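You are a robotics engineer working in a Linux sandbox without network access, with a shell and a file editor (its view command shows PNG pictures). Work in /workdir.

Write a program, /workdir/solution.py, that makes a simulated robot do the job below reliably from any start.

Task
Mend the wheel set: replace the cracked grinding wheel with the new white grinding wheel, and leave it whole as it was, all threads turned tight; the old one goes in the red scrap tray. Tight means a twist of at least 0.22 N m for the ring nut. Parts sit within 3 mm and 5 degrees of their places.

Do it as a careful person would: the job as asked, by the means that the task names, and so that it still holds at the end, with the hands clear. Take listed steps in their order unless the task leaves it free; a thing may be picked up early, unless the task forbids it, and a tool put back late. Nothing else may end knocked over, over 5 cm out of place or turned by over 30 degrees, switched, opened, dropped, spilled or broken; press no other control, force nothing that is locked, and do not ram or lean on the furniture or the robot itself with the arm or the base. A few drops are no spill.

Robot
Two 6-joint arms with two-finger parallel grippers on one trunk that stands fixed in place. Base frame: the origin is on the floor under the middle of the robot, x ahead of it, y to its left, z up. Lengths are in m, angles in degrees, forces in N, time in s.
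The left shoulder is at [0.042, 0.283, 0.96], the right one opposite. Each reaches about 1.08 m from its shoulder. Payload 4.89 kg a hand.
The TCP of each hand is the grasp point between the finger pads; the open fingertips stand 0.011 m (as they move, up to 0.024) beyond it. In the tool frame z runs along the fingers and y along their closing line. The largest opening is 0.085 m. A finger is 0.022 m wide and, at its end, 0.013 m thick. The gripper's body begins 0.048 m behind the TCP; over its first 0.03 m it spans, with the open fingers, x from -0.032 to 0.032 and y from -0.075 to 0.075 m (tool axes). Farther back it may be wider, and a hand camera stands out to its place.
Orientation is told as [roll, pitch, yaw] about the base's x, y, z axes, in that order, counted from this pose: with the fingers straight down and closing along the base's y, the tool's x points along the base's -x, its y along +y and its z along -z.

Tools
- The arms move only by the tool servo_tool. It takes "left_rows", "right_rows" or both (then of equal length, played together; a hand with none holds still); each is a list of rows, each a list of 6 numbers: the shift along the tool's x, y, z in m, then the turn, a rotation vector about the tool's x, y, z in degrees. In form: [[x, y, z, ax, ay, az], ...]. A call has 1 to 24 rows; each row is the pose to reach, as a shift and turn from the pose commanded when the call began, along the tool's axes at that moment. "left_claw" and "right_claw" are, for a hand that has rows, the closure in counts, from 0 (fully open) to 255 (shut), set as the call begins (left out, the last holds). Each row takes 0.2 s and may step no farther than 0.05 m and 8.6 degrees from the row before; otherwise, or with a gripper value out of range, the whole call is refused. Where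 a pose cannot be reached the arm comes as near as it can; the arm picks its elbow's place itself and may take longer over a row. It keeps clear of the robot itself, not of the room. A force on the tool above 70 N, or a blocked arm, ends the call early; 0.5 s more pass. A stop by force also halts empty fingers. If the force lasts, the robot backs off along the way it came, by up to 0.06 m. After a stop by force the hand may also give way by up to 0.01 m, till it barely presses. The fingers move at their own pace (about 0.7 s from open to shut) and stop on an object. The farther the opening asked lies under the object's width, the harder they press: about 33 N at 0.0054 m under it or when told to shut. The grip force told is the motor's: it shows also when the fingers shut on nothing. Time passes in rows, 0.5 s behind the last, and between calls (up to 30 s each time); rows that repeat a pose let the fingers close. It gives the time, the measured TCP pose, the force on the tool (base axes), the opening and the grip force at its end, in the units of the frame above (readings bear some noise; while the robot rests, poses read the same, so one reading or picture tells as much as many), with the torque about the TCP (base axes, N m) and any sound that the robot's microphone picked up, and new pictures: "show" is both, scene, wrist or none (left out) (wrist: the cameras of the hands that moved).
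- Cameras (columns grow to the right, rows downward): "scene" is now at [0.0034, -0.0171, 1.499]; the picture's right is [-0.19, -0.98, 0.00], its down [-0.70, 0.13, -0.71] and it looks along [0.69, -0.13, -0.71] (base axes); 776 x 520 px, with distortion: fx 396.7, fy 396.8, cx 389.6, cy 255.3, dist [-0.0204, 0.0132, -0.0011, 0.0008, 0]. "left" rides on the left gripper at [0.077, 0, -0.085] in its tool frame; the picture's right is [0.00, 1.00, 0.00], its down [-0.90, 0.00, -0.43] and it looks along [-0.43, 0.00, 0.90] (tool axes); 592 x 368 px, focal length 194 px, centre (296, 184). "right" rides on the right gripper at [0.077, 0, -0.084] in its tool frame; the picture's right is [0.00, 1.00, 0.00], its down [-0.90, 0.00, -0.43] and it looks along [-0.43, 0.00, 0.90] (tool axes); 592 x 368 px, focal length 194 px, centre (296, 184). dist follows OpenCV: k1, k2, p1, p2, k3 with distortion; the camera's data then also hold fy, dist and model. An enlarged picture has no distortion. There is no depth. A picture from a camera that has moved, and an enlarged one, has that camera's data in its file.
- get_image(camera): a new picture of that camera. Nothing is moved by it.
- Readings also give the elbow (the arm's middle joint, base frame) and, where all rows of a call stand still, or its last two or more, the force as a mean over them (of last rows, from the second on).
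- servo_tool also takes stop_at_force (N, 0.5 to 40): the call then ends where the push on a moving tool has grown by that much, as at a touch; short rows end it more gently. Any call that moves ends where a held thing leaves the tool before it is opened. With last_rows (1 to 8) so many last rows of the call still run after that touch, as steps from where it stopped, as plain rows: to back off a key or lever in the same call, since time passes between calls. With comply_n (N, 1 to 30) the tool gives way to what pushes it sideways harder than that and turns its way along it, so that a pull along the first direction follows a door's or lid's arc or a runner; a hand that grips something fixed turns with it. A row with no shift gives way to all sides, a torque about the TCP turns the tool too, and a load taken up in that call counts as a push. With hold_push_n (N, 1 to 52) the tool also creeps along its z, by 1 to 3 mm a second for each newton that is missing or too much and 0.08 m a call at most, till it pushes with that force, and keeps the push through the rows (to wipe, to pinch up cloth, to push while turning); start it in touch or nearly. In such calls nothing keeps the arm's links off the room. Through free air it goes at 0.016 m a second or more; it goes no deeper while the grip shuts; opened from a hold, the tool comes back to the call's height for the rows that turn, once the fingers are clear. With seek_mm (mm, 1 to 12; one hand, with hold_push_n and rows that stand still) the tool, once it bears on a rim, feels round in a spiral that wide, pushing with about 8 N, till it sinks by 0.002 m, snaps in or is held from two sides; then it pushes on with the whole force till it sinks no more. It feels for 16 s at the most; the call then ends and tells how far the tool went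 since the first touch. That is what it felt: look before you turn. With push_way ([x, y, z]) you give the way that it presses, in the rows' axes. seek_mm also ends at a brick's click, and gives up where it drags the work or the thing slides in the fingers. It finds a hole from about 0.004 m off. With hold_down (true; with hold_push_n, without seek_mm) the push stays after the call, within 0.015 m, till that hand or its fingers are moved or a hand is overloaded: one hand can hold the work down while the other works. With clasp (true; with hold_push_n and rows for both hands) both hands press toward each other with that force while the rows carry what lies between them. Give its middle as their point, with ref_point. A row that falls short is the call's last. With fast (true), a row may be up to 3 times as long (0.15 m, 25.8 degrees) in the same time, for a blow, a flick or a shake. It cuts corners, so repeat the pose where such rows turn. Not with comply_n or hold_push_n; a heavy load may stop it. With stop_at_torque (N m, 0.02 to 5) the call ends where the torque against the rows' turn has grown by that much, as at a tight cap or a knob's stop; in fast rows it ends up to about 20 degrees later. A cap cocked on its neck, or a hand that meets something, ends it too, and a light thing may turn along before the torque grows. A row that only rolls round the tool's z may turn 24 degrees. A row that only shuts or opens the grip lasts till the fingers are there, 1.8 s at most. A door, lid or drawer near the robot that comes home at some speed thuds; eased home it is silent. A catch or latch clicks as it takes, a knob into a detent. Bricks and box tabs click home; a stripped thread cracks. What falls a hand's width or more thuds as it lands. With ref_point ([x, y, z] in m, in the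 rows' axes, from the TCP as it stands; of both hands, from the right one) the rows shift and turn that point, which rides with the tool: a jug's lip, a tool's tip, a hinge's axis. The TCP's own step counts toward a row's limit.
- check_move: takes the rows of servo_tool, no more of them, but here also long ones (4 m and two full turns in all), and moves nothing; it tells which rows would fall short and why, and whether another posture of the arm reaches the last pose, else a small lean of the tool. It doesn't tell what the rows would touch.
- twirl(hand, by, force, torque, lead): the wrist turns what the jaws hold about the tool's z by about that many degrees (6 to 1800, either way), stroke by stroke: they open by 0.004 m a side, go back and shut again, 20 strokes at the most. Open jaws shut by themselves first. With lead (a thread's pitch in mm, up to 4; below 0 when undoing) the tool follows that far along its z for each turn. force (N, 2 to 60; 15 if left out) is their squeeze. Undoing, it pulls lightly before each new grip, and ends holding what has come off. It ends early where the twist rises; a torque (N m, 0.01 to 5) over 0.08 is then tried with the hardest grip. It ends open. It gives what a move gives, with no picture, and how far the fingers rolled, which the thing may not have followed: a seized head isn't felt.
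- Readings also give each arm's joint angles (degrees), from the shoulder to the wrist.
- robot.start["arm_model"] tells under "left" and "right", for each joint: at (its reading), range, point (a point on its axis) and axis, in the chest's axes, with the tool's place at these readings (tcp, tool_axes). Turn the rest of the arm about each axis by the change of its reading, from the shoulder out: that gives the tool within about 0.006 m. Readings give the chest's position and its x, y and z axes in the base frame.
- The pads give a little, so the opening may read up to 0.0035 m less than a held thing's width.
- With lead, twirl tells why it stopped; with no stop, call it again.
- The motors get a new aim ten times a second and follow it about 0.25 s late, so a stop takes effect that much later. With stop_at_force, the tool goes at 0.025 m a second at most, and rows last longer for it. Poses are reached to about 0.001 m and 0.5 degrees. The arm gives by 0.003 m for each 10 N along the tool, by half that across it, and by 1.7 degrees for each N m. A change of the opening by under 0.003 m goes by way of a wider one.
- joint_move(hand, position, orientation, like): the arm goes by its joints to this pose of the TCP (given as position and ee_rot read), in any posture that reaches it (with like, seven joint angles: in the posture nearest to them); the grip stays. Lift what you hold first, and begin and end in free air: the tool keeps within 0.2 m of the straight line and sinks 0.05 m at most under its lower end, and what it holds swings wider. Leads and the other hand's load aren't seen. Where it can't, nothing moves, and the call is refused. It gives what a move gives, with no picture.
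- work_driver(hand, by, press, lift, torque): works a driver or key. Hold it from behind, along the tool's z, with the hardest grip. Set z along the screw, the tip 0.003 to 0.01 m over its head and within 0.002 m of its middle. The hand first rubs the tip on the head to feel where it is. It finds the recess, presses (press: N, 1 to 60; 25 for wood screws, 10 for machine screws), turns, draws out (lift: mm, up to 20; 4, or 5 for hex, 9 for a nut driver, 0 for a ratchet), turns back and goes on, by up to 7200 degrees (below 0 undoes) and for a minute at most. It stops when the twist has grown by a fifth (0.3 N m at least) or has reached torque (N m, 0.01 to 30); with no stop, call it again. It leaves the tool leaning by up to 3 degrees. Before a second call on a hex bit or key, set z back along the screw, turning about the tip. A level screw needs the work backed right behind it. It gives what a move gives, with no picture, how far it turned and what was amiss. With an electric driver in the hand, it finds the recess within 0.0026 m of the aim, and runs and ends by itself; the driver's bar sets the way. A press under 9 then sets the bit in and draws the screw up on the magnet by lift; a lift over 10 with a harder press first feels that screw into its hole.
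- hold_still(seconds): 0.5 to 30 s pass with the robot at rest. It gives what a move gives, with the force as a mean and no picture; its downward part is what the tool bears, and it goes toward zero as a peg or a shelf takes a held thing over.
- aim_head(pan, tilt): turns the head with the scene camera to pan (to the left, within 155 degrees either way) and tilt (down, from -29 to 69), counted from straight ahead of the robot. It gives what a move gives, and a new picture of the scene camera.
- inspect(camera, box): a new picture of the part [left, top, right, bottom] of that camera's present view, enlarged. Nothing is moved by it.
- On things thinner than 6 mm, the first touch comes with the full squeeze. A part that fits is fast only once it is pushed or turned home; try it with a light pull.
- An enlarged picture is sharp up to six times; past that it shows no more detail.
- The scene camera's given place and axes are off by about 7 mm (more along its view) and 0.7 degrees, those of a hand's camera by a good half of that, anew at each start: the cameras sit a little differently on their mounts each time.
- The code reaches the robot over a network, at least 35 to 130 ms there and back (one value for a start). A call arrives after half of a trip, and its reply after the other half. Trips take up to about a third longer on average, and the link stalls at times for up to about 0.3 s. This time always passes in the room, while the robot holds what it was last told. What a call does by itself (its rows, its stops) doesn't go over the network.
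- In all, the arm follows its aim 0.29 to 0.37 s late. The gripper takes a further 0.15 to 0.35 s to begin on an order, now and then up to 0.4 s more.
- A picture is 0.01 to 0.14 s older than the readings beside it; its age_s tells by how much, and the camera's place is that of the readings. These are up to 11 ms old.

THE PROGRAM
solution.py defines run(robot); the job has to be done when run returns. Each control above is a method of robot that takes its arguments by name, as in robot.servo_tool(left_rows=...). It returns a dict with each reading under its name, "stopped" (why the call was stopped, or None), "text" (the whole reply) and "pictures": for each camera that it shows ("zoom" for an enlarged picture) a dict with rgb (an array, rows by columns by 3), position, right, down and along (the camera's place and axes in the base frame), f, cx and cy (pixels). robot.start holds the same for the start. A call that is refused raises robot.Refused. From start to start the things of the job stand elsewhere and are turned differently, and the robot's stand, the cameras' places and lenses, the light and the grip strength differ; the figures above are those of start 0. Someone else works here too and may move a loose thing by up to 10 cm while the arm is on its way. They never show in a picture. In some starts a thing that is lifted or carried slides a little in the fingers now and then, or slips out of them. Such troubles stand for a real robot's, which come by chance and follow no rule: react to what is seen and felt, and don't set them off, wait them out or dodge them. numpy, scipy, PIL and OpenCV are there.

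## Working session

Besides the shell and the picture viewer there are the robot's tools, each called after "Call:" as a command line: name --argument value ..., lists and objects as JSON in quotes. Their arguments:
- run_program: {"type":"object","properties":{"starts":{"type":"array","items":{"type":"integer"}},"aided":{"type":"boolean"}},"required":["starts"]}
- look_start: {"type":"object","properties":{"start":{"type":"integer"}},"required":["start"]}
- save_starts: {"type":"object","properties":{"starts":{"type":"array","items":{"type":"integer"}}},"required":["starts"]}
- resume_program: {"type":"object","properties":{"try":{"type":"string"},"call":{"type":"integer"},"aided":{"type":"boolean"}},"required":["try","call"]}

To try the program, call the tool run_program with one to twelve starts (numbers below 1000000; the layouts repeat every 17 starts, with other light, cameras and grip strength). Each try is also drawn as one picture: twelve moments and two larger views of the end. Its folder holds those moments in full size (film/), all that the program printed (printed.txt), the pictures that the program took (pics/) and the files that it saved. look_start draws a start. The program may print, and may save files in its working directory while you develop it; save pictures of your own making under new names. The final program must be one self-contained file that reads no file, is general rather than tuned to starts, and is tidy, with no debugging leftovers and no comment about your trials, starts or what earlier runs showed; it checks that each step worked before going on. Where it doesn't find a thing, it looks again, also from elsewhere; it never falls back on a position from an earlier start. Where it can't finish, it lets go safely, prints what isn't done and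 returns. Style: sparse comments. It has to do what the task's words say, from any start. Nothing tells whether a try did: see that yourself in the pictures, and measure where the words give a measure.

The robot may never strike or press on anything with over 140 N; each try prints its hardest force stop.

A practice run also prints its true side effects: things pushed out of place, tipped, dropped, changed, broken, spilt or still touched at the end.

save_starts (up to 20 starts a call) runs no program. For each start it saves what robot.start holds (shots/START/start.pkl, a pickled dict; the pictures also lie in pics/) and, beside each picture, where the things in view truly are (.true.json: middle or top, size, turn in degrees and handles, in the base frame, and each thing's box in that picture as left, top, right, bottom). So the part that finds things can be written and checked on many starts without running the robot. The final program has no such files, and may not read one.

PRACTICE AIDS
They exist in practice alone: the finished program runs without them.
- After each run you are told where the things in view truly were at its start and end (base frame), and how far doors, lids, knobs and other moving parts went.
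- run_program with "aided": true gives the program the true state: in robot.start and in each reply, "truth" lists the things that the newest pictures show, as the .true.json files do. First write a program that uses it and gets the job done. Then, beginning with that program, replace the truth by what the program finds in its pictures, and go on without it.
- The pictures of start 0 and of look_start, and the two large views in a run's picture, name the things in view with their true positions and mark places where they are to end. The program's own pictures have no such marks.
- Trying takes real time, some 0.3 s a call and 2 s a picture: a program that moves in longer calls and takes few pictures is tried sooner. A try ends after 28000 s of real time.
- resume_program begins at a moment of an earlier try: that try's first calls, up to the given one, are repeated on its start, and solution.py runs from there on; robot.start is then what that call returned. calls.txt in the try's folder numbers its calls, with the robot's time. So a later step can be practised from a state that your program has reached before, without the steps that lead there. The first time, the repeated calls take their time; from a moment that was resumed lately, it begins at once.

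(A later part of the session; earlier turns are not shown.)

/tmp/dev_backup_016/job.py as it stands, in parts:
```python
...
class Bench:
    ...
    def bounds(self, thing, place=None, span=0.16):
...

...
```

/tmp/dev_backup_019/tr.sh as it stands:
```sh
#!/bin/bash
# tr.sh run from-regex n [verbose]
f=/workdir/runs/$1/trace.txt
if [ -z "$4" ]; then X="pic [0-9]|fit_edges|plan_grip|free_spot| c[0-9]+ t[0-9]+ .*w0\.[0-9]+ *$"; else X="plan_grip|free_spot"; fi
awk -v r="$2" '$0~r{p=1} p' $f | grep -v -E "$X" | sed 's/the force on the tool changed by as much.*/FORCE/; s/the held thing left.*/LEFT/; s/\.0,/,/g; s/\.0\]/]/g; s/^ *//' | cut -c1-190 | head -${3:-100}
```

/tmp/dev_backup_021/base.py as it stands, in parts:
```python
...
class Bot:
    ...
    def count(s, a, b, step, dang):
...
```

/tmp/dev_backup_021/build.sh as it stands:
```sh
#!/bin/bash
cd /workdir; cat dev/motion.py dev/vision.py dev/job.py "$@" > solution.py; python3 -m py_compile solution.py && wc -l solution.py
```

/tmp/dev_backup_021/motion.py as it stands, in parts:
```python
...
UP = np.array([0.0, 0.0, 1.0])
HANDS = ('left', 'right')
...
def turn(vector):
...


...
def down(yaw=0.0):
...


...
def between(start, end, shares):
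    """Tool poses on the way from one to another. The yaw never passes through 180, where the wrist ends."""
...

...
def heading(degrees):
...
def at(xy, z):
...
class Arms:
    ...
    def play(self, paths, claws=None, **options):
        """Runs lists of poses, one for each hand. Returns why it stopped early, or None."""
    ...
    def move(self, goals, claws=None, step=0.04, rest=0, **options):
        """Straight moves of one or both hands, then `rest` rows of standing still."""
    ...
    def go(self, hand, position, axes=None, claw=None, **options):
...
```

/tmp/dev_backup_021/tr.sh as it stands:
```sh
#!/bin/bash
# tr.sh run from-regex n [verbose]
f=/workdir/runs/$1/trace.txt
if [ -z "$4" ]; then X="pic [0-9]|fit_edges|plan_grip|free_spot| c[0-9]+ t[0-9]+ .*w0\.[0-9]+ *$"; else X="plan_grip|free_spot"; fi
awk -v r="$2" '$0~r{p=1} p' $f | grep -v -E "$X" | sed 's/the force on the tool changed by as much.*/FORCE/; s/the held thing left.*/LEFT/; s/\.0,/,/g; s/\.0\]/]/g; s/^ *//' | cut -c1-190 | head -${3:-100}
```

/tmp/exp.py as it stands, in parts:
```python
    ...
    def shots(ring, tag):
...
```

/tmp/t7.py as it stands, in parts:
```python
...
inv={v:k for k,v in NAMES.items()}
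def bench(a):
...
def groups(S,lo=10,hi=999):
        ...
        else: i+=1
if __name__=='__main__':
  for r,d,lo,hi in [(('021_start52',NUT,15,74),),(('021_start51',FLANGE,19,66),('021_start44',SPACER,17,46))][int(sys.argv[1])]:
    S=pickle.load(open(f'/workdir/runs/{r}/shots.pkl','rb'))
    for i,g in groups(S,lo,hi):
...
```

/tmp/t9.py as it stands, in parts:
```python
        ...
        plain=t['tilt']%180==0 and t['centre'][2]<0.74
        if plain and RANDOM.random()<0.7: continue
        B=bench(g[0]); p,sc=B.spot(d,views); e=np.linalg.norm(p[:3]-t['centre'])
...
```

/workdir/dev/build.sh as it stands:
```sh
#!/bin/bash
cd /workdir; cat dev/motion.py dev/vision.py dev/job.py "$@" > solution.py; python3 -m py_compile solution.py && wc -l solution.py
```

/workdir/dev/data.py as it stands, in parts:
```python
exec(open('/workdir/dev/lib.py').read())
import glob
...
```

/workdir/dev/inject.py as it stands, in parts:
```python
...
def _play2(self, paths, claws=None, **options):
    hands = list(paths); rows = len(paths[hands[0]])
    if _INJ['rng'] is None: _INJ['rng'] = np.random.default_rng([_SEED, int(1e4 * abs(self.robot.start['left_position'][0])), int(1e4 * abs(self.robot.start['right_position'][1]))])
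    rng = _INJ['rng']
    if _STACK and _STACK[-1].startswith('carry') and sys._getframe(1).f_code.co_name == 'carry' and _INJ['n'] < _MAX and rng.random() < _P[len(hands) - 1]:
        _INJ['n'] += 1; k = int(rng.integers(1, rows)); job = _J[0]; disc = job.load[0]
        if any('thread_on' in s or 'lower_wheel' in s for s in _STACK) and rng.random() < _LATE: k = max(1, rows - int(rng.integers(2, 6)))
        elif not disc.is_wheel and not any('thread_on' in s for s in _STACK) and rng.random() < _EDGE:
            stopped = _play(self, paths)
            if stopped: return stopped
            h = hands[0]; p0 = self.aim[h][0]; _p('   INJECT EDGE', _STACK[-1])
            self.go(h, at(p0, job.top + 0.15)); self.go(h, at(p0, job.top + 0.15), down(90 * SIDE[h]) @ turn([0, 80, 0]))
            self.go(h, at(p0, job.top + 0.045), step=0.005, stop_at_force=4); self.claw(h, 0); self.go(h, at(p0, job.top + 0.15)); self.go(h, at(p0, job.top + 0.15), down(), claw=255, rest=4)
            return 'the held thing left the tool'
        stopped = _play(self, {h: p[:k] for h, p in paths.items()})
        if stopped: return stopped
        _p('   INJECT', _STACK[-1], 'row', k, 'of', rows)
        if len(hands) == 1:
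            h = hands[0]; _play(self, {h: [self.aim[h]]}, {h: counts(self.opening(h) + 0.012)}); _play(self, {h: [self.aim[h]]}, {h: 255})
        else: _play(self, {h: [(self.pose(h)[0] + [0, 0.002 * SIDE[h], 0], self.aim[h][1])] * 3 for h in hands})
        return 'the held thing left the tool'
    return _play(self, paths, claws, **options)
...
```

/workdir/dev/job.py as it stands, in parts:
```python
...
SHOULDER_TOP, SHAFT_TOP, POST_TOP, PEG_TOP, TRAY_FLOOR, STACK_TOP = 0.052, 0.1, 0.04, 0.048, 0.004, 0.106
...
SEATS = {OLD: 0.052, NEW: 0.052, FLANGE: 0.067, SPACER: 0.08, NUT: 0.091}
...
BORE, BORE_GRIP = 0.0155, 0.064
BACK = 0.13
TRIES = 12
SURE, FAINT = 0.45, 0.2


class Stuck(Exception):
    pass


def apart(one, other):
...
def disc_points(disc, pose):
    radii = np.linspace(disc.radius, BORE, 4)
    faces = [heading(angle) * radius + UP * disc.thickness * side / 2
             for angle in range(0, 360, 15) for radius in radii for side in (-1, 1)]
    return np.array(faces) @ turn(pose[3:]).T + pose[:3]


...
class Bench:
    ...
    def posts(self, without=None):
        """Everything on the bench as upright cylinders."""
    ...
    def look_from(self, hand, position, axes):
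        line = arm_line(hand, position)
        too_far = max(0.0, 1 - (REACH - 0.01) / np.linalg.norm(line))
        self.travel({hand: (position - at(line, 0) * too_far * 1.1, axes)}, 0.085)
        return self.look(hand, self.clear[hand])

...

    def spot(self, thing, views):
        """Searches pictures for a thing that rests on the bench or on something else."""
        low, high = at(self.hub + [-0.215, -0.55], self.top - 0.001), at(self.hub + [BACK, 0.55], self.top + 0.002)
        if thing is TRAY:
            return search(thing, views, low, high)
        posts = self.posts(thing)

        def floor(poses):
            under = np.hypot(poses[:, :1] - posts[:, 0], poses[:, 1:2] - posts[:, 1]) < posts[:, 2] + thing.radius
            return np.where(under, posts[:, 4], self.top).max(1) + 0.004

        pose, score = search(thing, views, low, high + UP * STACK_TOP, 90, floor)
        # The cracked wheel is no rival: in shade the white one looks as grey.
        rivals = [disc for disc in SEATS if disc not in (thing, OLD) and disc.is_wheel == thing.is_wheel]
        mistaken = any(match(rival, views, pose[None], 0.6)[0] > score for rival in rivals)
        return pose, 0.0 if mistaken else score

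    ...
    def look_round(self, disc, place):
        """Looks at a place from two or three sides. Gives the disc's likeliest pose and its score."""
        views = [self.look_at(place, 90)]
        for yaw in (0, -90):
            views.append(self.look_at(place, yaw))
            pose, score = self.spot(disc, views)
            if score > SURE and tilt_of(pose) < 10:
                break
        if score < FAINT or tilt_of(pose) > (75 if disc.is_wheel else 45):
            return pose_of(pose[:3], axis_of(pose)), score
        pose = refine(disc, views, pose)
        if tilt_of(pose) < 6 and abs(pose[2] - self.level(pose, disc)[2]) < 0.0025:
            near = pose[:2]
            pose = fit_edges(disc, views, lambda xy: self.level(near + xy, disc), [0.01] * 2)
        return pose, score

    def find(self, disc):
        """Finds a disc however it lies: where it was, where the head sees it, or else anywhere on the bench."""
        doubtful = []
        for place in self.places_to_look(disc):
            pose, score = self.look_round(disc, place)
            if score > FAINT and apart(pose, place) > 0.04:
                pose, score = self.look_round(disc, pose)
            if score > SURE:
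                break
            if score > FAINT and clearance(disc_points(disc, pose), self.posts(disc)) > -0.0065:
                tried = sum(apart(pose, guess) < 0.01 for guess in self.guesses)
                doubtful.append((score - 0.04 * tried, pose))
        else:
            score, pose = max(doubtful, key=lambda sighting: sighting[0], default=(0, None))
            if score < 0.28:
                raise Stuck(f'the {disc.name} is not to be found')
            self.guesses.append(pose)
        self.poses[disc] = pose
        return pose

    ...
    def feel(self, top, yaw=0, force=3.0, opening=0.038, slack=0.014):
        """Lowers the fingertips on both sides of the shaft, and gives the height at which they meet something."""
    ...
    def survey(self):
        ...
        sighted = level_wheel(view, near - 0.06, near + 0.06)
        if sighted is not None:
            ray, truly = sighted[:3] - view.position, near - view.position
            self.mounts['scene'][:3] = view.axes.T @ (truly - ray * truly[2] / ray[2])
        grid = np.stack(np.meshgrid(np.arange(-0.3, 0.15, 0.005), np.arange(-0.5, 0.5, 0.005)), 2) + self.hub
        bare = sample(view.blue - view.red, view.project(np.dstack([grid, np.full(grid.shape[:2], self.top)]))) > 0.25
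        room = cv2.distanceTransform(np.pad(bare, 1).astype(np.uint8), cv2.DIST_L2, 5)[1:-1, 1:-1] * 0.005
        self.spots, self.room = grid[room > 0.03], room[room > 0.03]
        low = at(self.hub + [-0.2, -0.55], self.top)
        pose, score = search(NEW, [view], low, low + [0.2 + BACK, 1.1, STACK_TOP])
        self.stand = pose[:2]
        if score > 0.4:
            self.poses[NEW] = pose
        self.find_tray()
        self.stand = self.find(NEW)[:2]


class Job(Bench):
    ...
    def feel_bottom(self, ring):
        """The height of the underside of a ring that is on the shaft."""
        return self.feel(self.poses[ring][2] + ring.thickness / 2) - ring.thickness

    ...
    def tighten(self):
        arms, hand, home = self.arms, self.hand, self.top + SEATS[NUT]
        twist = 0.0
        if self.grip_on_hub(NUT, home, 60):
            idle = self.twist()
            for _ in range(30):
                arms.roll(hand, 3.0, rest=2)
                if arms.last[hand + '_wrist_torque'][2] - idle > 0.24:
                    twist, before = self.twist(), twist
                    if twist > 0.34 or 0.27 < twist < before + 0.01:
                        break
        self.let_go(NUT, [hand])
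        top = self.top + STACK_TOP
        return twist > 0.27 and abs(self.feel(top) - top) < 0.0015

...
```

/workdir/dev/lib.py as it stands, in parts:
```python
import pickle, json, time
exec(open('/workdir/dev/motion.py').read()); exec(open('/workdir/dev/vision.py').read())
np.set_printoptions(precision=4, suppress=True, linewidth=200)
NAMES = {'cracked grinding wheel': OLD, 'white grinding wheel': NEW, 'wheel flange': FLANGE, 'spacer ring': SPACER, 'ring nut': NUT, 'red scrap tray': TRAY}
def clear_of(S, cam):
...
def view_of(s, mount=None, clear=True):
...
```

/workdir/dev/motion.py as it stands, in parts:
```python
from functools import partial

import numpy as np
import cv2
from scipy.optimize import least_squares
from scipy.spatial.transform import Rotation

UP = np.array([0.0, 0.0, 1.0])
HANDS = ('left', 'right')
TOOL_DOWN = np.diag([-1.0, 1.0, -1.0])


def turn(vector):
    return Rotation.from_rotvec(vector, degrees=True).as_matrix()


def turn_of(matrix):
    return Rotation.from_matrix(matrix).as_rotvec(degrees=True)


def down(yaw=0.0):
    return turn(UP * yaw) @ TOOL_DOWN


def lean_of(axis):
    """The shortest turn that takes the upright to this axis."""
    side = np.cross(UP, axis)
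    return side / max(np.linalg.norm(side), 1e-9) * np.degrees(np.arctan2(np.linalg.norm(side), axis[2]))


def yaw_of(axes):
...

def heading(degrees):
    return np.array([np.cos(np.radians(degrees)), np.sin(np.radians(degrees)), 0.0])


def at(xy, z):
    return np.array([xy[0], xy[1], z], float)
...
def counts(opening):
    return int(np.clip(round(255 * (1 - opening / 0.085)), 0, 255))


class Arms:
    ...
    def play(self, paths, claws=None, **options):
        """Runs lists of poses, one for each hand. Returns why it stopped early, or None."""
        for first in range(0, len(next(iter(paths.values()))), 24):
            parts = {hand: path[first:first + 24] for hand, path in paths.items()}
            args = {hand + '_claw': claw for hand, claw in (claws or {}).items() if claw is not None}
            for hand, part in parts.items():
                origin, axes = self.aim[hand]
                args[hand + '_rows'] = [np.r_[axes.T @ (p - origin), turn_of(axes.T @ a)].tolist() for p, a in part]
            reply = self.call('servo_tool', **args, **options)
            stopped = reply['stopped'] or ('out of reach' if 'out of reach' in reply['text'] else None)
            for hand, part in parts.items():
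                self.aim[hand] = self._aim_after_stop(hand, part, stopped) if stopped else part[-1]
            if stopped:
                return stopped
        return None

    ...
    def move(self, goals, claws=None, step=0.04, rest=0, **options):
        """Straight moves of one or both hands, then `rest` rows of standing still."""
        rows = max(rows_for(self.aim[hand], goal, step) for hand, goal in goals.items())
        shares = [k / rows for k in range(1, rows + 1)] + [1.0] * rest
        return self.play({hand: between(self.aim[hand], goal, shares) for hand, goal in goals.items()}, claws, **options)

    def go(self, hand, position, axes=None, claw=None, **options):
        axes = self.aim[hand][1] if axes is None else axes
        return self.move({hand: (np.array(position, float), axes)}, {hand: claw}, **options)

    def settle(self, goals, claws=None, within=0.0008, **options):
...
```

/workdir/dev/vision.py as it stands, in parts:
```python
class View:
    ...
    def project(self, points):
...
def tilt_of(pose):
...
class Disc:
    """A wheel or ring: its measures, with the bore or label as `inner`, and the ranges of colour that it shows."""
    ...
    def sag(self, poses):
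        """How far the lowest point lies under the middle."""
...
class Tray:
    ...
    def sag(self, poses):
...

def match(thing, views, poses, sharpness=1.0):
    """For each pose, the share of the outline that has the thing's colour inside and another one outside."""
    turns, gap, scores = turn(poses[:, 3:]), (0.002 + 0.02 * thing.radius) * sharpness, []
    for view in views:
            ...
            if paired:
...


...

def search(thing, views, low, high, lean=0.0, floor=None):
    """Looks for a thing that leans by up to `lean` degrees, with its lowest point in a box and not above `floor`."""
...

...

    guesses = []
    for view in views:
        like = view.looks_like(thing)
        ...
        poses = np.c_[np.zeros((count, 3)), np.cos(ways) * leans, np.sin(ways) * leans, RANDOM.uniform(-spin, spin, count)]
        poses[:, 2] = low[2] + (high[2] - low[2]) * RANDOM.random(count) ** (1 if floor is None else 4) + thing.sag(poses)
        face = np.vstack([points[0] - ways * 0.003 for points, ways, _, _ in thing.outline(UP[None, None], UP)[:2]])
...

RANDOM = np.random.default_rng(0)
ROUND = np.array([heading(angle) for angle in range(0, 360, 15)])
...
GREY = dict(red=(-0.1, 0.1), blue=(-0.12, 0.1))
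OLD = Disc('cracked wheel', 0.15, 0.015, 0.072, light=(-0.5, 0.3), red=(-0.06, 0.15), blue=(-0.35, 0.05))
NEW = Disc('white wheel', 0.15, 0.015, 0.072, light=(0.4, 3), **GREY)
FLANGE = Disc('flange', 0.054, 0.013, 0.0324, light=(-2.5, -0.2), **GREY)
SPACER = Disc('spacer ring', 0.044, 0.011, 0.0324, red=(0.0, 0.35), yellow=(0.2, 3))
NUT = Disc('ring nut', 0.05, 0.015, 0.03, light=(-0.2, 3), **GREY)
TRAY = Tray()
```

```bash
cd /workdir && python3 - <<'EOF'
def rep(a,b):
    global s
    assert s.count(a)==1,(a,s.count(a)); s=s.replace(a,b)
p='dev/vision.py'; s=open(p).read()
a=s.index("def search(thing"); b=s.index("    guesses = []\n")
s=s[:a]+'''def search(thing, views, low, high, lean=0.0, at_rest=None):
    """Looks for a thing that leans by up to `lean` degrees and has its lowest point in a box."""
    spin = 45.0 * (thing is TRAY)

    def allow(poses):
        poses = np.clip(poses, np.r_[low[:2], 0, -lean, -lean, -spin], np.r_[high[:2], 2, lean, lean, spin])
        poses = at_rest(poses) if at_rest else poses
        poses[:, 2] = np.clip(poses[:, 2] - thing.sag(poses), low[2], high[2]) + thing.sag(poses)
        return poses

'''+s[b:]
rep("(1 if floor is None else 4)","(4 if at_rest else 1)")
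open(p,'w').write(s)
p='dev/job.py'; s=open(p).read()
a=s.index("    def spot(self, thing, views):"); b=s.index("        # The cracked wheel is no rival")
s=s[:a]+'''    def round_shaft(self, poses):
        beside = np.linalg.norm(poses[..., :2] - self.hub, axis=-1)
        return (beside < BORE) & (poses[..., 2] < self.top + SHAFT_TOP - 0.005)

    def at_rest(self, disc, posts, poses):
        """Brings poses down to what is under them. A disc leans only near another thing, and not round the shaft."""
        near = np.hypot(poses[:, :1] - posts[:, 0], poses[:, 1:2] - posts[:, 1]) < posts[:, 2] + disc.radius
        leans = np.linalg.norm(poses[:, 3:5], axis=1)
        poses[:, 3:5] *= np.where(near.any(1), 1, 90 * (leans > 45) / np.maximum(leans, 1))[:, None]
        poses[:, 2] = np.minimum(poses[:, 2], np.where(near, posts[:, 4], self.top).max(1) + 0.004 + disc.sag(poses))
        threaded = self.round_shaft(poses)
        poses[threaded, :2], poses[threaded, 3:] = self.hub, 0
        return poses

    def spot(self, thing, views):
        """Searches pictures for a thing that rests on the bench or on something else."""
        low, high = at(self.hub + [-0.215, -0.55], self.top - 0.001), at(self.hub + [BACK, 0.55], self.top + 0.002)
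        if thing is TRAY:
            return search(thing, views, low, high)
        pose, score = search(thing, views, low, high + UP * STACK_TOP, 90, partial(self.at_rest, thing, self.posts(thing)))
'''+s[b:]
rep("        if score < FAINT or tilt_of(pose) > (75 if disc.is_wheel else 45):\n","        if score < FAINT or tilt_of(pose) > (75 if disc.is_wheel else 45) or self.round_shaft(pose) and not disc.is_wheel:\n")
open(p,'w').write(s)
EOF
sed -i "s#^runs=.*#runs=sorted(glob.glob('/workdir/runs/022_*')+['/workdir/runs/020_start35'])[int(sys.argv[1])::2]#" /tmp/t9.py
sed -i "s/if plain and RANDOM.random()<0.7: continue/if (plain or d.is_wheel and t['tilt']==0) and RANDOM.random()<0.85: continue/" /tmp/t9.py
(python3 /tmp/t9.py 0 > /tmp/o0.txt 2>&1 &  python3 /tmp/t9.py 1 > /tmp/o1.txt 2>&1; wait); cat /tmp/o0.txt /tmp/o1.txt > /tmp/o.txt; wc -l /tmp/o.txt; grep -E "BAD|Error" /tmp/o.txt; echo; grep -v -E "BAD|wheel" /tmp/o.txt | grep -v "/0 z0.72"
```

```text
115 /tmp/o.txt
020_start35 54 3 flange 0.42 e2 t0/0 z0.793 BAD
022_start61 51 3 flange 0.39 e2 t0/0 z0.793 BAD
022_start61 56 3 flange 0.39 e2 t0/0 z0.793 BAD
022_start61 59 3 flange 0.39 e1 t0/0 z0.793 BAD
022_start61 65 3 flange 0.41 e1 t0/0 z0.793 BAD
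022_start61 71 3 flange 0.40 e4 t0/0 z0.793 BAD
022_start61 77 3 flange 0.39 e2 t0/0 z0.793 BAD
022_start63 28 3 flange 0.44 e2 t90/90 z0.746 BAD
022_start63 31 3 flange 0.44 e2 t90/90 z0.746 BAD
022_start63 39 3 flange 0.43 e6 t76/90 z0.746 BAD
022_start63 45 3 flange 0.43 e7 t74/90 z0.746 BAD
022_start63 51 3 flange 0.41 e1 t90/90 z0.746 BAD
022_start63 57 3 flange 0.44 e7 t73/90 z0.746 BAD
022_start63 66 3 flange 0.43 e6 t76/90 z0.746 BAD
022_start45 59 3 flange 0.36 e1 t0/0 z0.793 BAD
022_start45 64 3 flange 0.37 e5 t0/0 z0.793 BAD
022_start45 67 3 flange 0.37 e3 t0/0 z0.793 BAD
022_start45 73 3 flange 0.39 e2 t0/0 z0.793 BAD
022_start45 79 3 flange 0.38 e3 t0/0 z0.793 BAD
022_start45 85 3 flange 0.39 e13 t0/0 z0.793 BAD
022_start45 91 3 flange 0.37 e3 t0/0 z0.793 BAD
022_start45 97 3 flange 0.39 e14 t0/0 z0.793 BAD
022_start45 107 3 flange 0.39 e13 t0/0 z0.793 BAD
022_start45 115 3 flange 0.38 e3 t0/0 z0.793 BAD
022_start45 118 3 flange 0.36 e2 t0/0 z0.793 BAD
022_start45 124 3 flange 0.37 e3 t0/0 z0.793 BAD
022_start45 130 3 flange 0.38 e3 t0/0 z0.793 BAD
022_start45 136 3 flange 0.37 e4 t0/0 z0.793 BAD
022_start45 142 3 flange 0.39 e14 t0/0 z0.793 BAD
022_start45 158 3 flange 0.38 e13 t0/0 z0.793 BAD
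022_start45 166 3 flange 0.39 e3 t0/0 z0.793 BAD
022_start45 169 3 flange 0.37 e1 t0/0 z0.793 BAD
022_start45 175 3 flange 0.39 e2 t0/0 z0.793 BAD
022_start45 181 3 flange 0.38 e1 t0/0 z0.793 BAD
022_start45 187 3 flange 0.38 e3 t0/0 z0.793 BAD
022_start45 193 3 flange 0.38 e13 t0/0 z0.793 BAD
022_start45 199 3 flange 0.38 e13 t0/0 z0.793 BAD
022_start45 209 3 flange 0.39 e14 t0/0 z0.793 BAD
022_start45 214 3 flange 0.38 e13 t0/0 z0.793 BAD
022_start45 217 3 flange 0.39 e1 t0/0 z0.793 BAD
022_start45 223 3 flange 0.39 e2 t0/0 z0.793 BAD
022_start45 229 3 flange 0.39 e14 t0/0 z0.793 BAD
022_start45 235 3 flange 0.38 e3 t0/0 z0.793 BAD
022_start45 241 3 flange 0.39 e13 t0/0 z0.793 BAD
022_start45 247 3 flange 0.39 e13 t0/0 z0.793 BAD
022_start45 257 3 flange 0.40 e14 t0/0 z0.793 BAD
022_start45 265 3 flange 0.37 e1 t0/0 z0.793 BAD
022_start45 268 3 flange 0.37 e1 t0/0 z0.793 BAD
022_start45 274 3 flange 0.39 e3 t0/0 z0.793 BAD
022_start45 280 3 flange 0.38 e13 t0/0 z0.793 BAD
022_start45 286 3 flange 0.39 e2 t0/0 z0.793 BAD
022_start45 292 3 flange 0.38 e13 t0/0 z0.793 BAD
022_start45 298 3 flange 0.38 e2 t0/0 z0.793 BAD

020_start35 15 2 ring_nut 0.78 e1 t1/0 z0.794 
020_start35 62 2 spacer_ring 0.80 e3 t21/23 z0.734 
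020_start35 64 2 spacer_ring 0.80 e4 t18/23 z0.734 
022_start52 21 3 spacer_ring 0.57 e4 t35/28 z0.735 
022_start52 24 3 spacer_ring 0.63 e4 t18/28 z0.735 
022_start57 17 2 spacer_ring 0.56 e1 t0/0 z0.805 
022_start57 61 3 spacer_ring 0.70 e3 t26/31 z0.736 
022_start57 68 3 spacer_ring 0.70 e2 t26/29 z0.735 
022_start57 75 2 spacer_ring 0.54 e1 t0/0 z0.805 
022_start59 54 3 spacer_ring 0.82 e2 t20/21 z0.800 
022_start59 61 3 spacer_ring 0.69 e1 t60/56 z0.808 
022_start61 90 2 flange 0.63 e1 t3/0 z0.793 
022_start63 17 3 spacer_ring 0.80 e1 t22/22 z0.800 
022_start63 23 2 spacer_ring 0.83 e1 t0/180 z0.725 
022_start58 19 3 flange 0.57 e1 t90/90 z0.747 
022_start58 22 3 flange 0.56 e1 t90/90 z0.747 
022_start60 17 3 spacer_ring 0.55 e4 t90/90 z0.742 
022_start60 55 2 spacer_ring 0.78 e2 t0/180 z0.725 
022_start62 19 3 flange 0.51 e2 t90/90 z0.747 
022_start62 22 3 flange 0.48 e1 t90/90 z0.747 
022_start62 66 2 spacer_ring 0.56 e1 t0/0 z0.805 
```

```bash
cd /workdir && cat > /tmp/t10.py <<'EOF'
exec(open('/tmp/t7.py').read().split("if __name__")[0])
runs=sorted(glob.glob('/workdir/runs/022_*')+glob.glob('/workdir/runs/021_*'))[int(sys.argv[1])::2]
for r in runs:
    S=pickle.load(open(f'{r}/shots.pkl','rb')); C={h:clear_of(S,h) for h in HANDS}; n=0
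    G=[x for x in groups(S) if len(x[1])==3]
    for k in RANDOM.permutation(len(G))[:3]:
        i,g=G[k]
        for d in SEATS:
            if d.is_wheel and RANDOM.random()<0.5: continue
            t=g[-1]['truth'][inv[d]]; c=np.array(t['centre']); B=bench(g[0])
            if d.name not in g[0]['poses']: continue
            c=g[0]['poses'][d.name][:3] if not g[0]['tag'].endswith(d.name) else c
            if apart(c,B.hub)<0.02: continue
            views=[view_of(s,s['mount'],C[s['cam']].copy()) for s in g]
            for v in views:   # blank the true thing
                m=np.ones(v.light.shape,np.uint8); px=v.project(c+np.vstack([ROUND,ROUND[:,[0,2,1]],ROUND[:,[2,0,1]]])*(d.radius+0.006))
                cv2.fillConvexPoly(m,cv2.convexHull(np.clip(px,-3000,3000).astype(np.int32)),0); v.clear=v.clear&(m>0)
            p,sc=B.spot(d,views)
            print(r[-11:],i,d.name.replace(' ','_'),'%.2f t%.0f'%(sc,tilt_of(p)),(p[:3]-at(B.hub,B.top)).round(3).tolist(),g[0]['tag'].split('/')[0],flush=True)
EOF
(timeout 560 python3 /tmp/t10.py 0 > /tmp/o0.txt 2>&1 &  timeout 560 python3 /tmp/t10.py 1 > /tmp/o1.txt 2>&1; wait); cat /tmp/o0.txt /tmp/o1.txt > /tmp/o.txt; grep Error /tmp/o.txt; for d in ring_nut flange spacer_ring white_wheel cracked_wheel; do echo $d $(grep -c " $d " /tmp/o.txt); grep " $d " /tmp/o.txt | sort -k4 -r | head -8; done
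```

```text
ring_nut 44
022_start56 41 ring_nut 0.50 t0 [0.0, 0.0, 0.045] scrap_wheel 
021_start45 62 ring_nut 0.45 t89 [-0.075, -0.01, 0.024] mount_wheel 
021_start45 65 ring_nut 0.44 t69 [-0.013, 0.023, 0.101] mount_wheel 
021_start42 27 ring_nut 0.43 t34 [0.015, -0.245, 0.078] take_off flange
021_start51 39 ring_nut 0.41 t90 [0.116, -0.003, 0.029] take_off flange
022_start58 53 ring_nut 0.41 t88 [-0.08, -0.009, 0.024] mount_wheel 
021_start45 49 ring_nut 0.40 t82 [-0.071, -0.016, 0.026] mount_wheel 
022_start59 54 ring_nut 0.40 t67 [-0.046, -0.033, 0.052] mount_ring spacer ring
flange 23
022_start54 28 flange 0.31 t63 [0.001, 0.024, 0.027] scrap_wheel 
021_start43 57 flange 0.29 t90 [-0.213, 0.145, 0.029] mount_wheel 
022_start56 41 flange 0.25 t25 [-0.097, 0.0, 0.029] scrap_wheel 
021_start45 62 flange 0.24 t90 [-0.215, -0.134, 0.028] mount_wheel 
021_start51 60 flange 0.23 t30 [-0.046, -0.04, 0.049] take_off flange
021_start42 30 flange 0.22 t37 [-0.03, 0.047, 0.045] take_off flange
022_start58 53 flange 0.21 t90 [-0.21, 0.07, 0.027] mount_wheel 
022_start58 19 flange 0.21 t71 [-0.214, -0.223, 0.028] take_off flange
spacer_ring 40
021_start45 49 spacer_ring 0.00 t88 [-0.037, -0.01, 0.032] mount_wheel 
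022_start45 175 spacer_ring 0.00 t78 [-0.034, 0.243, 0.024] mount_ring flange
021_start45 65 spacer_ring 0.00 t7 [-0.006, 0.026, 0.008] mount_wheel 
021_start51 60 spacer_ring 0.00 t6 [-0.003, 0.009, 0.108] take_off flange
022_start56 41 spacer_ring 0.00 t44 [-0.098, -0.015, 0.025] scrap_wheel 
021_start42 27 spacer_ring 0.00 t30 [0.01, 0.014, 0.02] take_off flange
021_start51 51 spacer_ring 0.00 t21 [0.024, -0.045, 0.014] take_off flange
021_start45 62 spacer_ring 0.00 t21 [-0.021, -0.003, 0.024] mount_wheel 
white_wheel 16
022_start58 53 white_wheel 0.23 t63 [0.13, -0.02, 0.072] mount_wheel 
022_start63 45 white_wheel 0.21 t10 [0.129, 0.091, 0.054] take_off flange
021_start42 27 white_wheel 0.18 t66 [0.125, -0.021, 0.137] take_off flange
021_start43 57 white_wheel 0.18 t62 [0.089, -0.012, 0.171] mount_wheel 
022_start52 17 white_wheel 0.17 t57 [0.128, -0.041, 0.128] take_off spacer ring
022_start63 60 white_wheel 0.17 t34 [0.114, -0.096, 0.113] take_off flange
021_start43 52 white_wheel 0.15 t14 [0.076, 0.013, 0.11] mount_wheel 
021_start52 47 white_wheel 0.14 t47 [0.13, -0.073, 0.128] take_off ring nut
cracked_wheel 15
021_start45 49 cracked_wheel 0.66 t58 [-0.044, -0.001, 0.067] mount_wheel 
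021_start45 62 cracked_wheel 0.61 t58 [-0.044, -0.0, 0.067] mount_wheel 
021_start43 57 cracked_wheel 0.57 t58 [-0.045, 0.003, 0.067] mount_wheel 
022_start54 39 cracked_wheel 0.54 t30 [-0.01, -0.209, 0.045] mount_wheel 
021_start45 65 cracked_wheel 0.36 t58 [-0.043, -0.0, 0.067] mount_wheel 
022_start57 61 cracked_wheel 0.15 t90 [-0.213, -0.128, 0.075] mount_ring spacer ring
022_start54 28 cracked_wheel 0.15 t61 [0.093, 0.03, 0.125] scrap_wheel 
022_start57 68 cracked_wheel 0.14 t89 [-0.206, -0.142, 0.074] mount_ring spacer ring
```

```bash
cd /workdir && python3 - <<'EOF'
def rep(a,b):
    global s
    assert s.count(a)==1,(a,s.count(a)); s=s.replace(a,b)
p='dev/job.py'; s=open(p).read()
rep("SURE, FAINT = 0.45, 0.2","SURE, LIKELY, FAINT = 0.5, 0.35, 0.2")
rep('''            if score > SURE:
                break
            if score > FAINT and clearance''','''            # Other bright metal can pass for the nut.
            if score > (SURE if disc is NUT else LIKELY):
                break
            if score > FAINT and clearance''')
rep("return self.feel(self.poses[ring][2] + ring.thickness / 2) - ring.thickness","return self.feel(self.poses[ring][2] + ring.thickness / 2, slack=0.02) - ring.thickness")
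open(p,'w').write(s)
EOF
for r in 61 63 54 58; do echo == $r; dev/tr.sh 022_start$r "tighten" 40 v | grep -E "^c[0-9]|=>" | awk '{ if ($1=="=>") print; else printf "%s %s %s|", $7,$11,$12 }'; echo; done
```

```text
== 61
y61 Tz-0.03 g0|y61 Tz0.02 g0|y61 Tz0.00 g41|y61 Tz0.00 g40|y61 Tz0.00 g40|y61 Tz0.00 g40|y61 Tz0.02 g41|y58 Tz0.10 g40|y55 Tz0.10 g40|y52 Tz0.25 g40|y52 Tz0.24 g40|y52 Tz0.23 g40|y52 Tz0.23 g40|y52 Tz0.18 g40|y49 Tz0.28 g40|y49 Tz0.28 g40|y49 Tz0.28 g39|y49 Tz0.32 g40|y49 Tz0.26 g40|y46 Tz0.36 g40|y46 Tz0.35 g40|y46 Tz0.33 g40|y46 Tz0.34 g40|y46 Tz0.37 g40|y46 Tz0.00 g0|y46 Tz0.00 g0|y46 Tz-0.02 g0|y0 Tz-0.02 g1|=> feel 0.8259 
=> tighten True 
=> screw_on True 
=> find_tray [0.8143, 0.2395, 0.7367] t0.0 err [-3.7, -0.5, 1.7] tilt 0

== 63
y61 Tz0.00 g0|y61 Tz0.02 g0|y61 Tz-0.01 g34|y61 Tz0.02 g35|y61 Tz0.03 g35|y61 Tz0.05 g35|y61 Tz0.04 g34|y58 Tz0.09 g34|y55 Tz0.21 g35|y53 Tz0.39 g34|y53 Tz0.37 g34|y53 Tz0.31 g35|y53 Tz0.35 g35|y53 Tz0.36 g35|y52 Tz0.00 g0|y52 Tz0.01 g0|y52 Tz-0.01 g0|y1 Tz0.02 g0|=> feel 0.8258 
=> tighten True 
=> screw_on True 
=> find_tray [0.764, 0.2837, 0.7369] t0.0 err [-7, -3.3, 1.9] tilt 0
=> find [0.7655, 0.2844, 0.7315] t0.2 err [0.5, -0.6, 0.5] tilt 0 [0.7655, 0.2844, 0.7315] t0.2

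== 54
y62 Tz-0.01 g0|y62 Tz0.00 g0|y62 Tz-0.01 g35|y62 Tz0.03 g34|y62 Tz-0.03 g35|y62 Tz0.00 g34|y62 Tz-0.02 g34|y59 Tz0.07 g35|y56 Tz0.10 g35|y54 Tz0.38 g34|y53 Tz0.34 g34|y53 Tz0.33 g35|y53 Tz0.30 g34|y53 Tz0.39 g35|y51 Tz0.40 g34|y50 Tz0.38 g34|y50 Tz0.40 g35|y50 Tz0.37 g34|y50 Tz0.36 g34|y50 Tz0.00 g0|y50 Tz0.01 g0|y50 Tz0.02 g0|y2 Tz0.01 g0|=> feel 0.8256 
=> tighten True 
=> screw_on True 
=> find_tray [0.8633, 0.1906, 0.7368] t0.0 err [-4.7, 0.6, 1.8] tilt 0
=> find [0.8637, 0.1904, 0.7315] t0.1 err [-0.3, 0.4, 0.5] tilt 0 [0.8637, 0.1904, 0.7315] t0.1

== 58
y60 Tz-0.01 g0|y60 Tz0.03 g0|y60 Tz-0.05 g0|y60 Tz-0.01 g34|y60 Tz0.01 g33|y60 Tz-0.05 g33|y60 Tz-0.06 g34|y60 Tz-0.09 g34|y57 Tz0.02 g33|y55 Tz0.17 g33|y52 Tz0.11 g32|y48 Tz-0.05 g31|y46 Tz0.31 g29|y46 Tz0.26 g30|y46 Tz0.29 g30|y46 Tz0.34 g30|y46 Tz0.28 g30|y43 Tz0.41 g30|y43 Tz0.40 g30|y43 Tz0.39 g30|y43 Tz0.39 g30|y43 Tz0.42 g30|y42 Tz-0.01 g0|y42 Tz0.02 g0|y42 Tz0.00 g0|y0 Tz0.01 g0|=> feel 0.8258 
=> tighten True 
=> screw_on True 
=> find_tray [0.8686, 0.1875, 0.7338] t0.0 err [0.6, -2.5, -1.2] tilt 0
```

```bash
cd /workdir && for r in runs/019_* runs/020_* runs/021_* runs/022_*; do awk -v r=${r##*/} '/^take_off ring nut/{exit} /TRUTH/{print r, $0}' $r/trace.txt; done | head; echo ---; for r in runs/019_* runs/020_* runs/021_* runs/022_*; do grep -B6 "=> still_there False" $r/trace.txt | grep -E "TRUTH" | sed "s/^ */${r##*/} /"; done | head -40; echo; grep -h "^  hub\|  hub \[" runs/02[12]_*/trace.txt | sed 's/.*top/top/' | cut -c1-80
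```

```text
---
020_start33 TRUTH white grinding wheel [0.718, -0.099, 0.727] -91.0 0
020_start34 TRUTH cracked grinding wheel [0.673, -0.118, 0.727] -90.0 0
020_start41 TRUTH white grinding wheel [0.73, -0.015, 0.727] -99.0 0
022_start54 TRUTH spacer ring [0.732, -0.354, 0.725] -83.0 0
022_start55 TRUTH ring nut [0.622, -0.111, 0.727] -95.0 0
022_start58 TRUTH white grinding wheel [0.729, -0.075, 0.727] -87.0 0

top 0.7197944623025867 hand right err [-0.4, 0.6, 0.3] tilt 0 {'scene': [-10.3, 
top 0.7195944623025867 hand right err [0.8, -0.0, 0.1] tilt 0 {'scene': [10.5, -
top 0.7197944623025867 hand right err [0.7, 0.1, 0.3] tilt 0 {'scene': [7.1, -5.
top 0.7197944623025867 hand right err [0.4, -0.6, 0.3] tilt 0 {'scene': [2.8, 8.
top 0.7197944623025867 hand left err [-0.4, -0.4, 0.3] tilt 0 {'scene': [16.2, -
top 0.7197944623025867 hand left err [0.5, -0.0, 0.3] tilt 0 {'scene': [-4.0, -0
top 0.7197944623025867 hand left err [0.3, 0.0, 0.3] tilt 0 {'scene': [7.0, -7.0
top 0.7198944623025867 hand right err [-0.8, -0.5, 0.4] tilt 0 {'scene': [4.9, 7
top 0.7196944623025867 hand right err [-0.5, 1.0, 0.2] tilt 0 {'scene': [10.9, -
top 0.7194944623025867 hand right err [0.2, -1.6, -0.0] tilt 0 {'scene': [20.7, 
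top 0.7195944623025867 hand left err [0.3, 0.5, 0.1] tilt 0 {'scene': [6.1, 16.1
top 0.7197944623025867 hand right err [-0.2, -1.3, 0.3] tilt 0 {'scene': [-6.5, 
top 0.7197944623025867 hand right err [0.4, -0.9, 0.3] tilt 0 {'scene': [3.1, 8.
top 0.7195944623025867 hand left err [0.3, 0.7, 0.1] tilt 0 {'scene': [5.9, 16.0
top 0.7197944623025867 hand right err [0.4, 1.0, 0.3] tilt 0 {'scene': [0.4, -0.
top 0.7196944623025867 hand right err [0.5, 0.2, 0.2] tilt 0 {'scene': [-9.8, -1
top 0.7194944623025867 hand right err [-0.1, -0.8, -0.0] tilt 0 {'scene': [13.5,
top 0.7196944623025867 hand left err [-0.2, -0.4, 0.2] tilt 0 {'scene': [-5.0, 0
top 0.7197944623025867 hand right err [0.9, -0.5, 0.3] tilt 0 {'scene': [-1.8, -
top 0.7196944623025867 hand right err [0.6, 0.1, 0.2] tilt 0 {'scene': [-7.2, -1
top 0.7195944623025867 hand right err [-0.9, 0.2, 0.1] tilt 0 {'scene': [11.3, -
top 0.7196944623025867 hand right err [0.1, 0.8, 0.2] tilt 0 {'scene': [1.4, -2.
top 0.7198944623025867 hand right err [0.3, -0.6, 0.4] tilt 0 {'scene': [-4.6, 2
top 0.7198944623025867 hand left err [-0.2, -0.5, 0.4] tilt 0 {'scene': [1.8, 6.
```

```bash
cd /workdir && python3 - <<'EOF'
def rep(a,b):
    global s
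    assert s.count(a)==1,(a,s.count(a)); s=s.replace(a,b)
p='dev/motion.py'; s=open(p).read()
rep('''from functools import partial

import numpy as np
import cv2
''','''"""Mends the wheel set: changes the cracked grinding wheel for the white one and tightens the ring nut.

Views of the cracked wheel give the hub's place and correct the cameras. Nut, spacer and flange are laid aside, the
wheels are changed, and the rings go back on. Each part is looked for before it is picked and checked after it is
set, so one that slips or is moved is found and fetched again.
"""
from functools import partial

import cv2
import numpy as np
''')
rep('''UP = np.array([0.0, 0.0, 1.0])
HANDS = ('left', 'right')
TOOL_DOWN = np.diag([-1.0, 1.0, -1.0])
''','''UP = np.array([0.0, 0.0, 1.0])
TOOL_DOWN = np.diag([-1.0, 1.0, -1.0])
ROUND = np.array([[np.cos(angle), np.sin(angle), 0.0] for angle in np.radians(np.arange(0, 360, 15))])
RANDOM = np.random.default_rng(0)

HANDS = ('left', 'right')
SIDE = {'left': 1, 'right': -1}
REACH, OPEN = 0.92, 0.085
TRIES = 12
SURE, LIKELY, DOUBTFUL, FAINT = 0.5, 0.35, 0.28, 0.2
BENCH_COLOUR = np.array([0.79, 1.0, 1.29])
GREY = dict(red=(-0.1, 0.1), blue=(-0.12, 0.1))

# Heights over the bench: on the hub, on the white wheel's stand, in the tray, and of a TCP that clears them all.
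SHOULDER_TOP, SHAFT_TOP, STACK_TOP, POST_TOP, PEG_TOP, TRAY_FLOOR, CLEAR = 0.052, 0.1, 0.106, 0.04, 0.048, 0.004, 0.151
# The bench is free from FRONT before the hub to BACK behind it, where the instruction card stands.
FRONT, BACK, ASIDE = 0.215, 0.13, 0.55
BORE, BORE_GRIP = 0.0155, 0.064
CLASP_OPENING, CLASP_LEAN, CLASP_FORCE = 0.06, 15, 28
STROKE = 240
LEAD = 0.002 * STROKE / 360
TIGHT, ENOUGH = 0.27, 0.34
''')
rep('''def heading(degrees):
    return np.array([np.cos(np.radians(degrees)), np.sin(np.radians(degrees)), 0.0])


''','')
rep("(1 - opening / 0.085)","(1 - opening / OPEN)")
rep('''        return self.play({hand: between(self.aim[hand], goal, shares) for hand, goal in goals.items()}, claws, **options)
''','''        paths = {hand: between(self.aim[hand], goal, shares) for hand, goal in goals.items()}
        return self.play(paths, claws, **options)
''')
rep('''    def go(self, hand, position, axes=None, claw=None, **options):
        axes = self.aim[hand][1] if axes is None else axes
        return self.move({hand: (np.array(position, float), axes)}, {hand: claw}, **options)
''','''    def go(self, hand, position, **options):
        return self.move({hand: (position, self.aim[hand][1])}, **options)
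''')
rep("for hand, claw in (claws or {}).items() if claw is not None}","for hand, claw in (claws or {}).items()}")
open(p,'w').write(s)

p='dev/vision.py'; s=open(p).read()
tail=s[s.index("RANDOM = np.random"):]; s=s[:s.index("RANDOM = np.random")].rstrip('\n')+'\n'
rep('''def match(thing, views''','''OLD = Disc('cracked wheel', 0.15, 0.015, 0.072, light=(-0.5, 0.3), red=(-0.06, 0.15), blue=(-0.35, 0.05))
NEW = Disc('white wheel', 0.15, 0.015, 0.072, light=(0.4, 3), **GREY)
FLANGE = Disc('flange', 0.054, 0.013, 0.0324, light=(-2.5, -0.2), **GREY)
SPACER = Disc('spacer ring', 0.044, 0.011, 0.0324, red=(0.0, 0.35), yellow=(0.2, 3))
NUT = Disc('ring nut', 0.05, 0.015, 0.03, light=(-0.2, 3), **GREY)
TRAY = Tray()
# Heights of the parts' undersides over the bench when they sit on the hub.
SEATS = {OLD: 0.052, NEW: 0.052, FLANGE: 0.067, SPACER: 0.08, NUT: 0.091}


def match(thing, views''')
open(p,'w').write(s)

p='dev/job.py'; s=open(p).read()
s='\n\n'+s[s.index("class Stuck"):]
rep('''    radii = np.linspace(disc.radius, BORE, 4)
    faces = [heading(angle) * radius + UP * disc.thickness * side / 2
             for angle in range(0, 360, 15) for radius in radii for side in (-1, 1)]
    return np.array(faces) @ turn(pose[3:]).T + pose[:3]
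''','''    radii = np.linspace(disc.radius, BORE, 4)
    faces = np.vstack([ROUND * radius + UP * disc.thickness * side / 2 for radius in radii for side in (-1, 1)])
    return faces @ turn(pose[3:]).T + pose[:3]
''')
rep("axes)}, 0.085)","axes)}, OPEN)")
rep("low, high = at(self.hub + [-0.215, -0.55], self.top - 0.001), at(self.hub + [BACK, 0.55], self.top + 0.002)","low, high = self.bounds()")
rep('''    def round_shaft(self, poses):''','''    def bounds(self):
        return at(self.hub - [FRONT, ASIDE], self.top - 0.001), at(self.hub + [BACK, ASIDE], self.top + 0.002)

    def round_shaft(self, poses):''')
rep('''        low = at(self.hub + [-0.2, -0.55], self.top)
        pose, score = search(NEW, [view], low, low + [0.2 + BACK, 1.1, STACK_TOP])
''','''        low, high = self.bounds()
        pose, score = search(NEW, [view], low, high + UP * STACK_TOP)
''')
rep("if score < 0.28:","if score < DOUBTFUL:")
rep("if twist > 0.34 or 0.27 < twist < before + 0.01:","if twist > ENOUGH or TIGHT < twist < before + 0.01:")
rep("return twist > 0.27 and","return twist > TIGHT and")
open(p,'w').write(s)

p='dev/lib.py'; s=open(p).read()
rep("np.set_printoptions","def heading(d): return np.array([np.cos(np.radians(d)), np.sin(np.radians(d)), 0.0])\nnp.set_printoptions")
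open(p,'w').write(s)
p='dev/inject.py'; s=open(p).read()
rep("self.go(h, at(p0, job.top + 0.15), down(90 * SIDE[h]) @ turn([0, 80, 0]))","self.move({h: (at(p0, job.top + 0.15), down(90 * SIDE[h]) @ turn([0, 80, 0]))})")
rep("self.go(h, at(p0, job.top + 0.15), down(), claw=255, rest=4)","self.move({h: (at(p0, job.top + 0.15), down())}, {h: 255}, rest=4)")
open(p,'w').write(s)
EOF
dev/build.sh; awk 'length>120{print FILENAME": "NR": "length": "$0}' solution.py; grep -n "\.go(" solution.py; cat > dev/lint.py <<'EOF'
import ast,collections,builtins
src=open('/workdir/solution.py').read(); t=ast.parse(src)
loads=collections.Counter(n.id for n in ast.walk(t) if isinstance(n,ast.Name) and isinstance(n.ctx,ast.Load))
attrs=collections.Counter(n.attr for n in ast.walk(t) if isinstance(n,ast.Attribute) and isinstance(n.ctx,ast.Load))
stores=set(n.id for n in ast.walk(t) if isinstance(n,ast.Name) and not isinstance(n.ctx,ast.Load))|{a.arg for n in ast.walk(t) if isinstance(n,ast.arguments) for a in n.args+[x for x in (n.vararg,n.kwarg) if x]}|{n.name for n in ast.walk(t) if isinstance(n,(ast.FunctionDef,ast.ClassDef,ast.ExceptHandler))}|{a.asname or a.name for n in ast.walk(t) if isinstance(n,(ast.Import,ast.ImportFrom)) for a in n.names}
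print('undefined',[n for n in loads if n not in stores and not hasattr(builtins,n)])
print('unused globals',[n for n in stores if not loads[n] and not attrs[n]])
print('unused attrs',{n.attr for n in ast.walk(t) if isinstance(n,ast.Attribute) and isinstance(n.ctx,ast.Store) and not attrs[n.attr]})
for f in ast.walk(t):
    if isinstance(f,ast.FunctionDef):
        L={n.id for n in ast.walk(f) if isinstance(n,ast.Name) and isinstance(n.ctx,ast.Load)}
        S={n.id for n in ast.walk(f) if isinstance(n,ast.Name) and isinstance(n.ctx,ast.Store)}|{a.arg for a in f.args.args}
        u=S-L-{'_','self'}
        if u: print(f.name,u)
EOF
python3 dev/lint.py
```

```text
1248 solution.py
solution.py: 375: 123:         poses = np.c_[np.zeros((count, 3)), np.cos(ways) * leans, np.sin(ways) * leans, RANDOM.uniform(-spin, spin, count)]
solution.py: 393: 130:     return climb(thing, views, np.tile(pose, (40, 1)), spread, lambda poses: np.clip(poses, pose - 6 * spread, pose + 6 * spread))
solution.py: 439: 124:             return np.concatenate([trial] + [gap * weights / (1 + (3 * gap / reach) ** 2) ** 0.25 for gap, weights in gaps])
solution.py: 653: 123:         pose, score = search(thing, views, low, high + UP * STACK_TOP, 90, partial(self.at_rest, thing, self.posts(thing)))
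solution.py: 665: 124:         for offset in ((0, 0), (-0.12, 0), (0.04, 0.14), (0.04, -0.14), (-0.12, 0.22), (-0.12, -0.22), (0, 0.4), (0, -0.4)):
solution.py: 676: 122:         if score < FAINT or tilt_of(pose) > (75 if disc.is_wheel else 45) or self.round_shaft(pose) and not disc.is_wheel:
solution.py: 749: 122:         system = np.vstack([np.c_[np.eye(3), -view.axes] for view in views] + [np.c_[np.zeros((3, 3)), np.eye(3) * 0.05]])
solution.py: 860: 125:             stopped = arms.settle({hand: (position - axes[:, 2] * 0.028, axes)}, within=0.0012, step=0.015, stop_at_force=10)
solution.py: 861: 129:             if not stopped and self.still_there(disc, hand) and not arms.go(hand, position, step=0.004, rest=1, stop_at_force=6):
solution.py: 882: 122:                                [hand_points(arms.opening(hand)) @ axes.T + place for hand, (place, axes) in step.items()])
solution.py: 922: 121:         return self.arms.move({hand: (self.arms.aim[hand][0] + by, self.arms.aim[hand][1]) for hand in hands}, **options)
solution.py: 1133: 122:         seen = fit_edges(ring, [view], lambda values: held + np.r_[values[:3], 0, values[3], 0], [0.005, 0.002, 0.005, 5])
763:        arms.go(hand, at(self.hub, top - slack + tip), step=0.003, stop_at_force=force)
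861:            if not stopped and self.still_there(disc, hand) and not arms.go(hand, position, step=0.004, rest=1, stop_at_force=6):
906:        self.arms.go(hand, position - axes[:, 2] * 0.03, step=0.01)
undefined []
unused globals ['run', '__init__', '_']
unused attrs {'yellow'}
sag {'poses'}
outline {'ups'}
```

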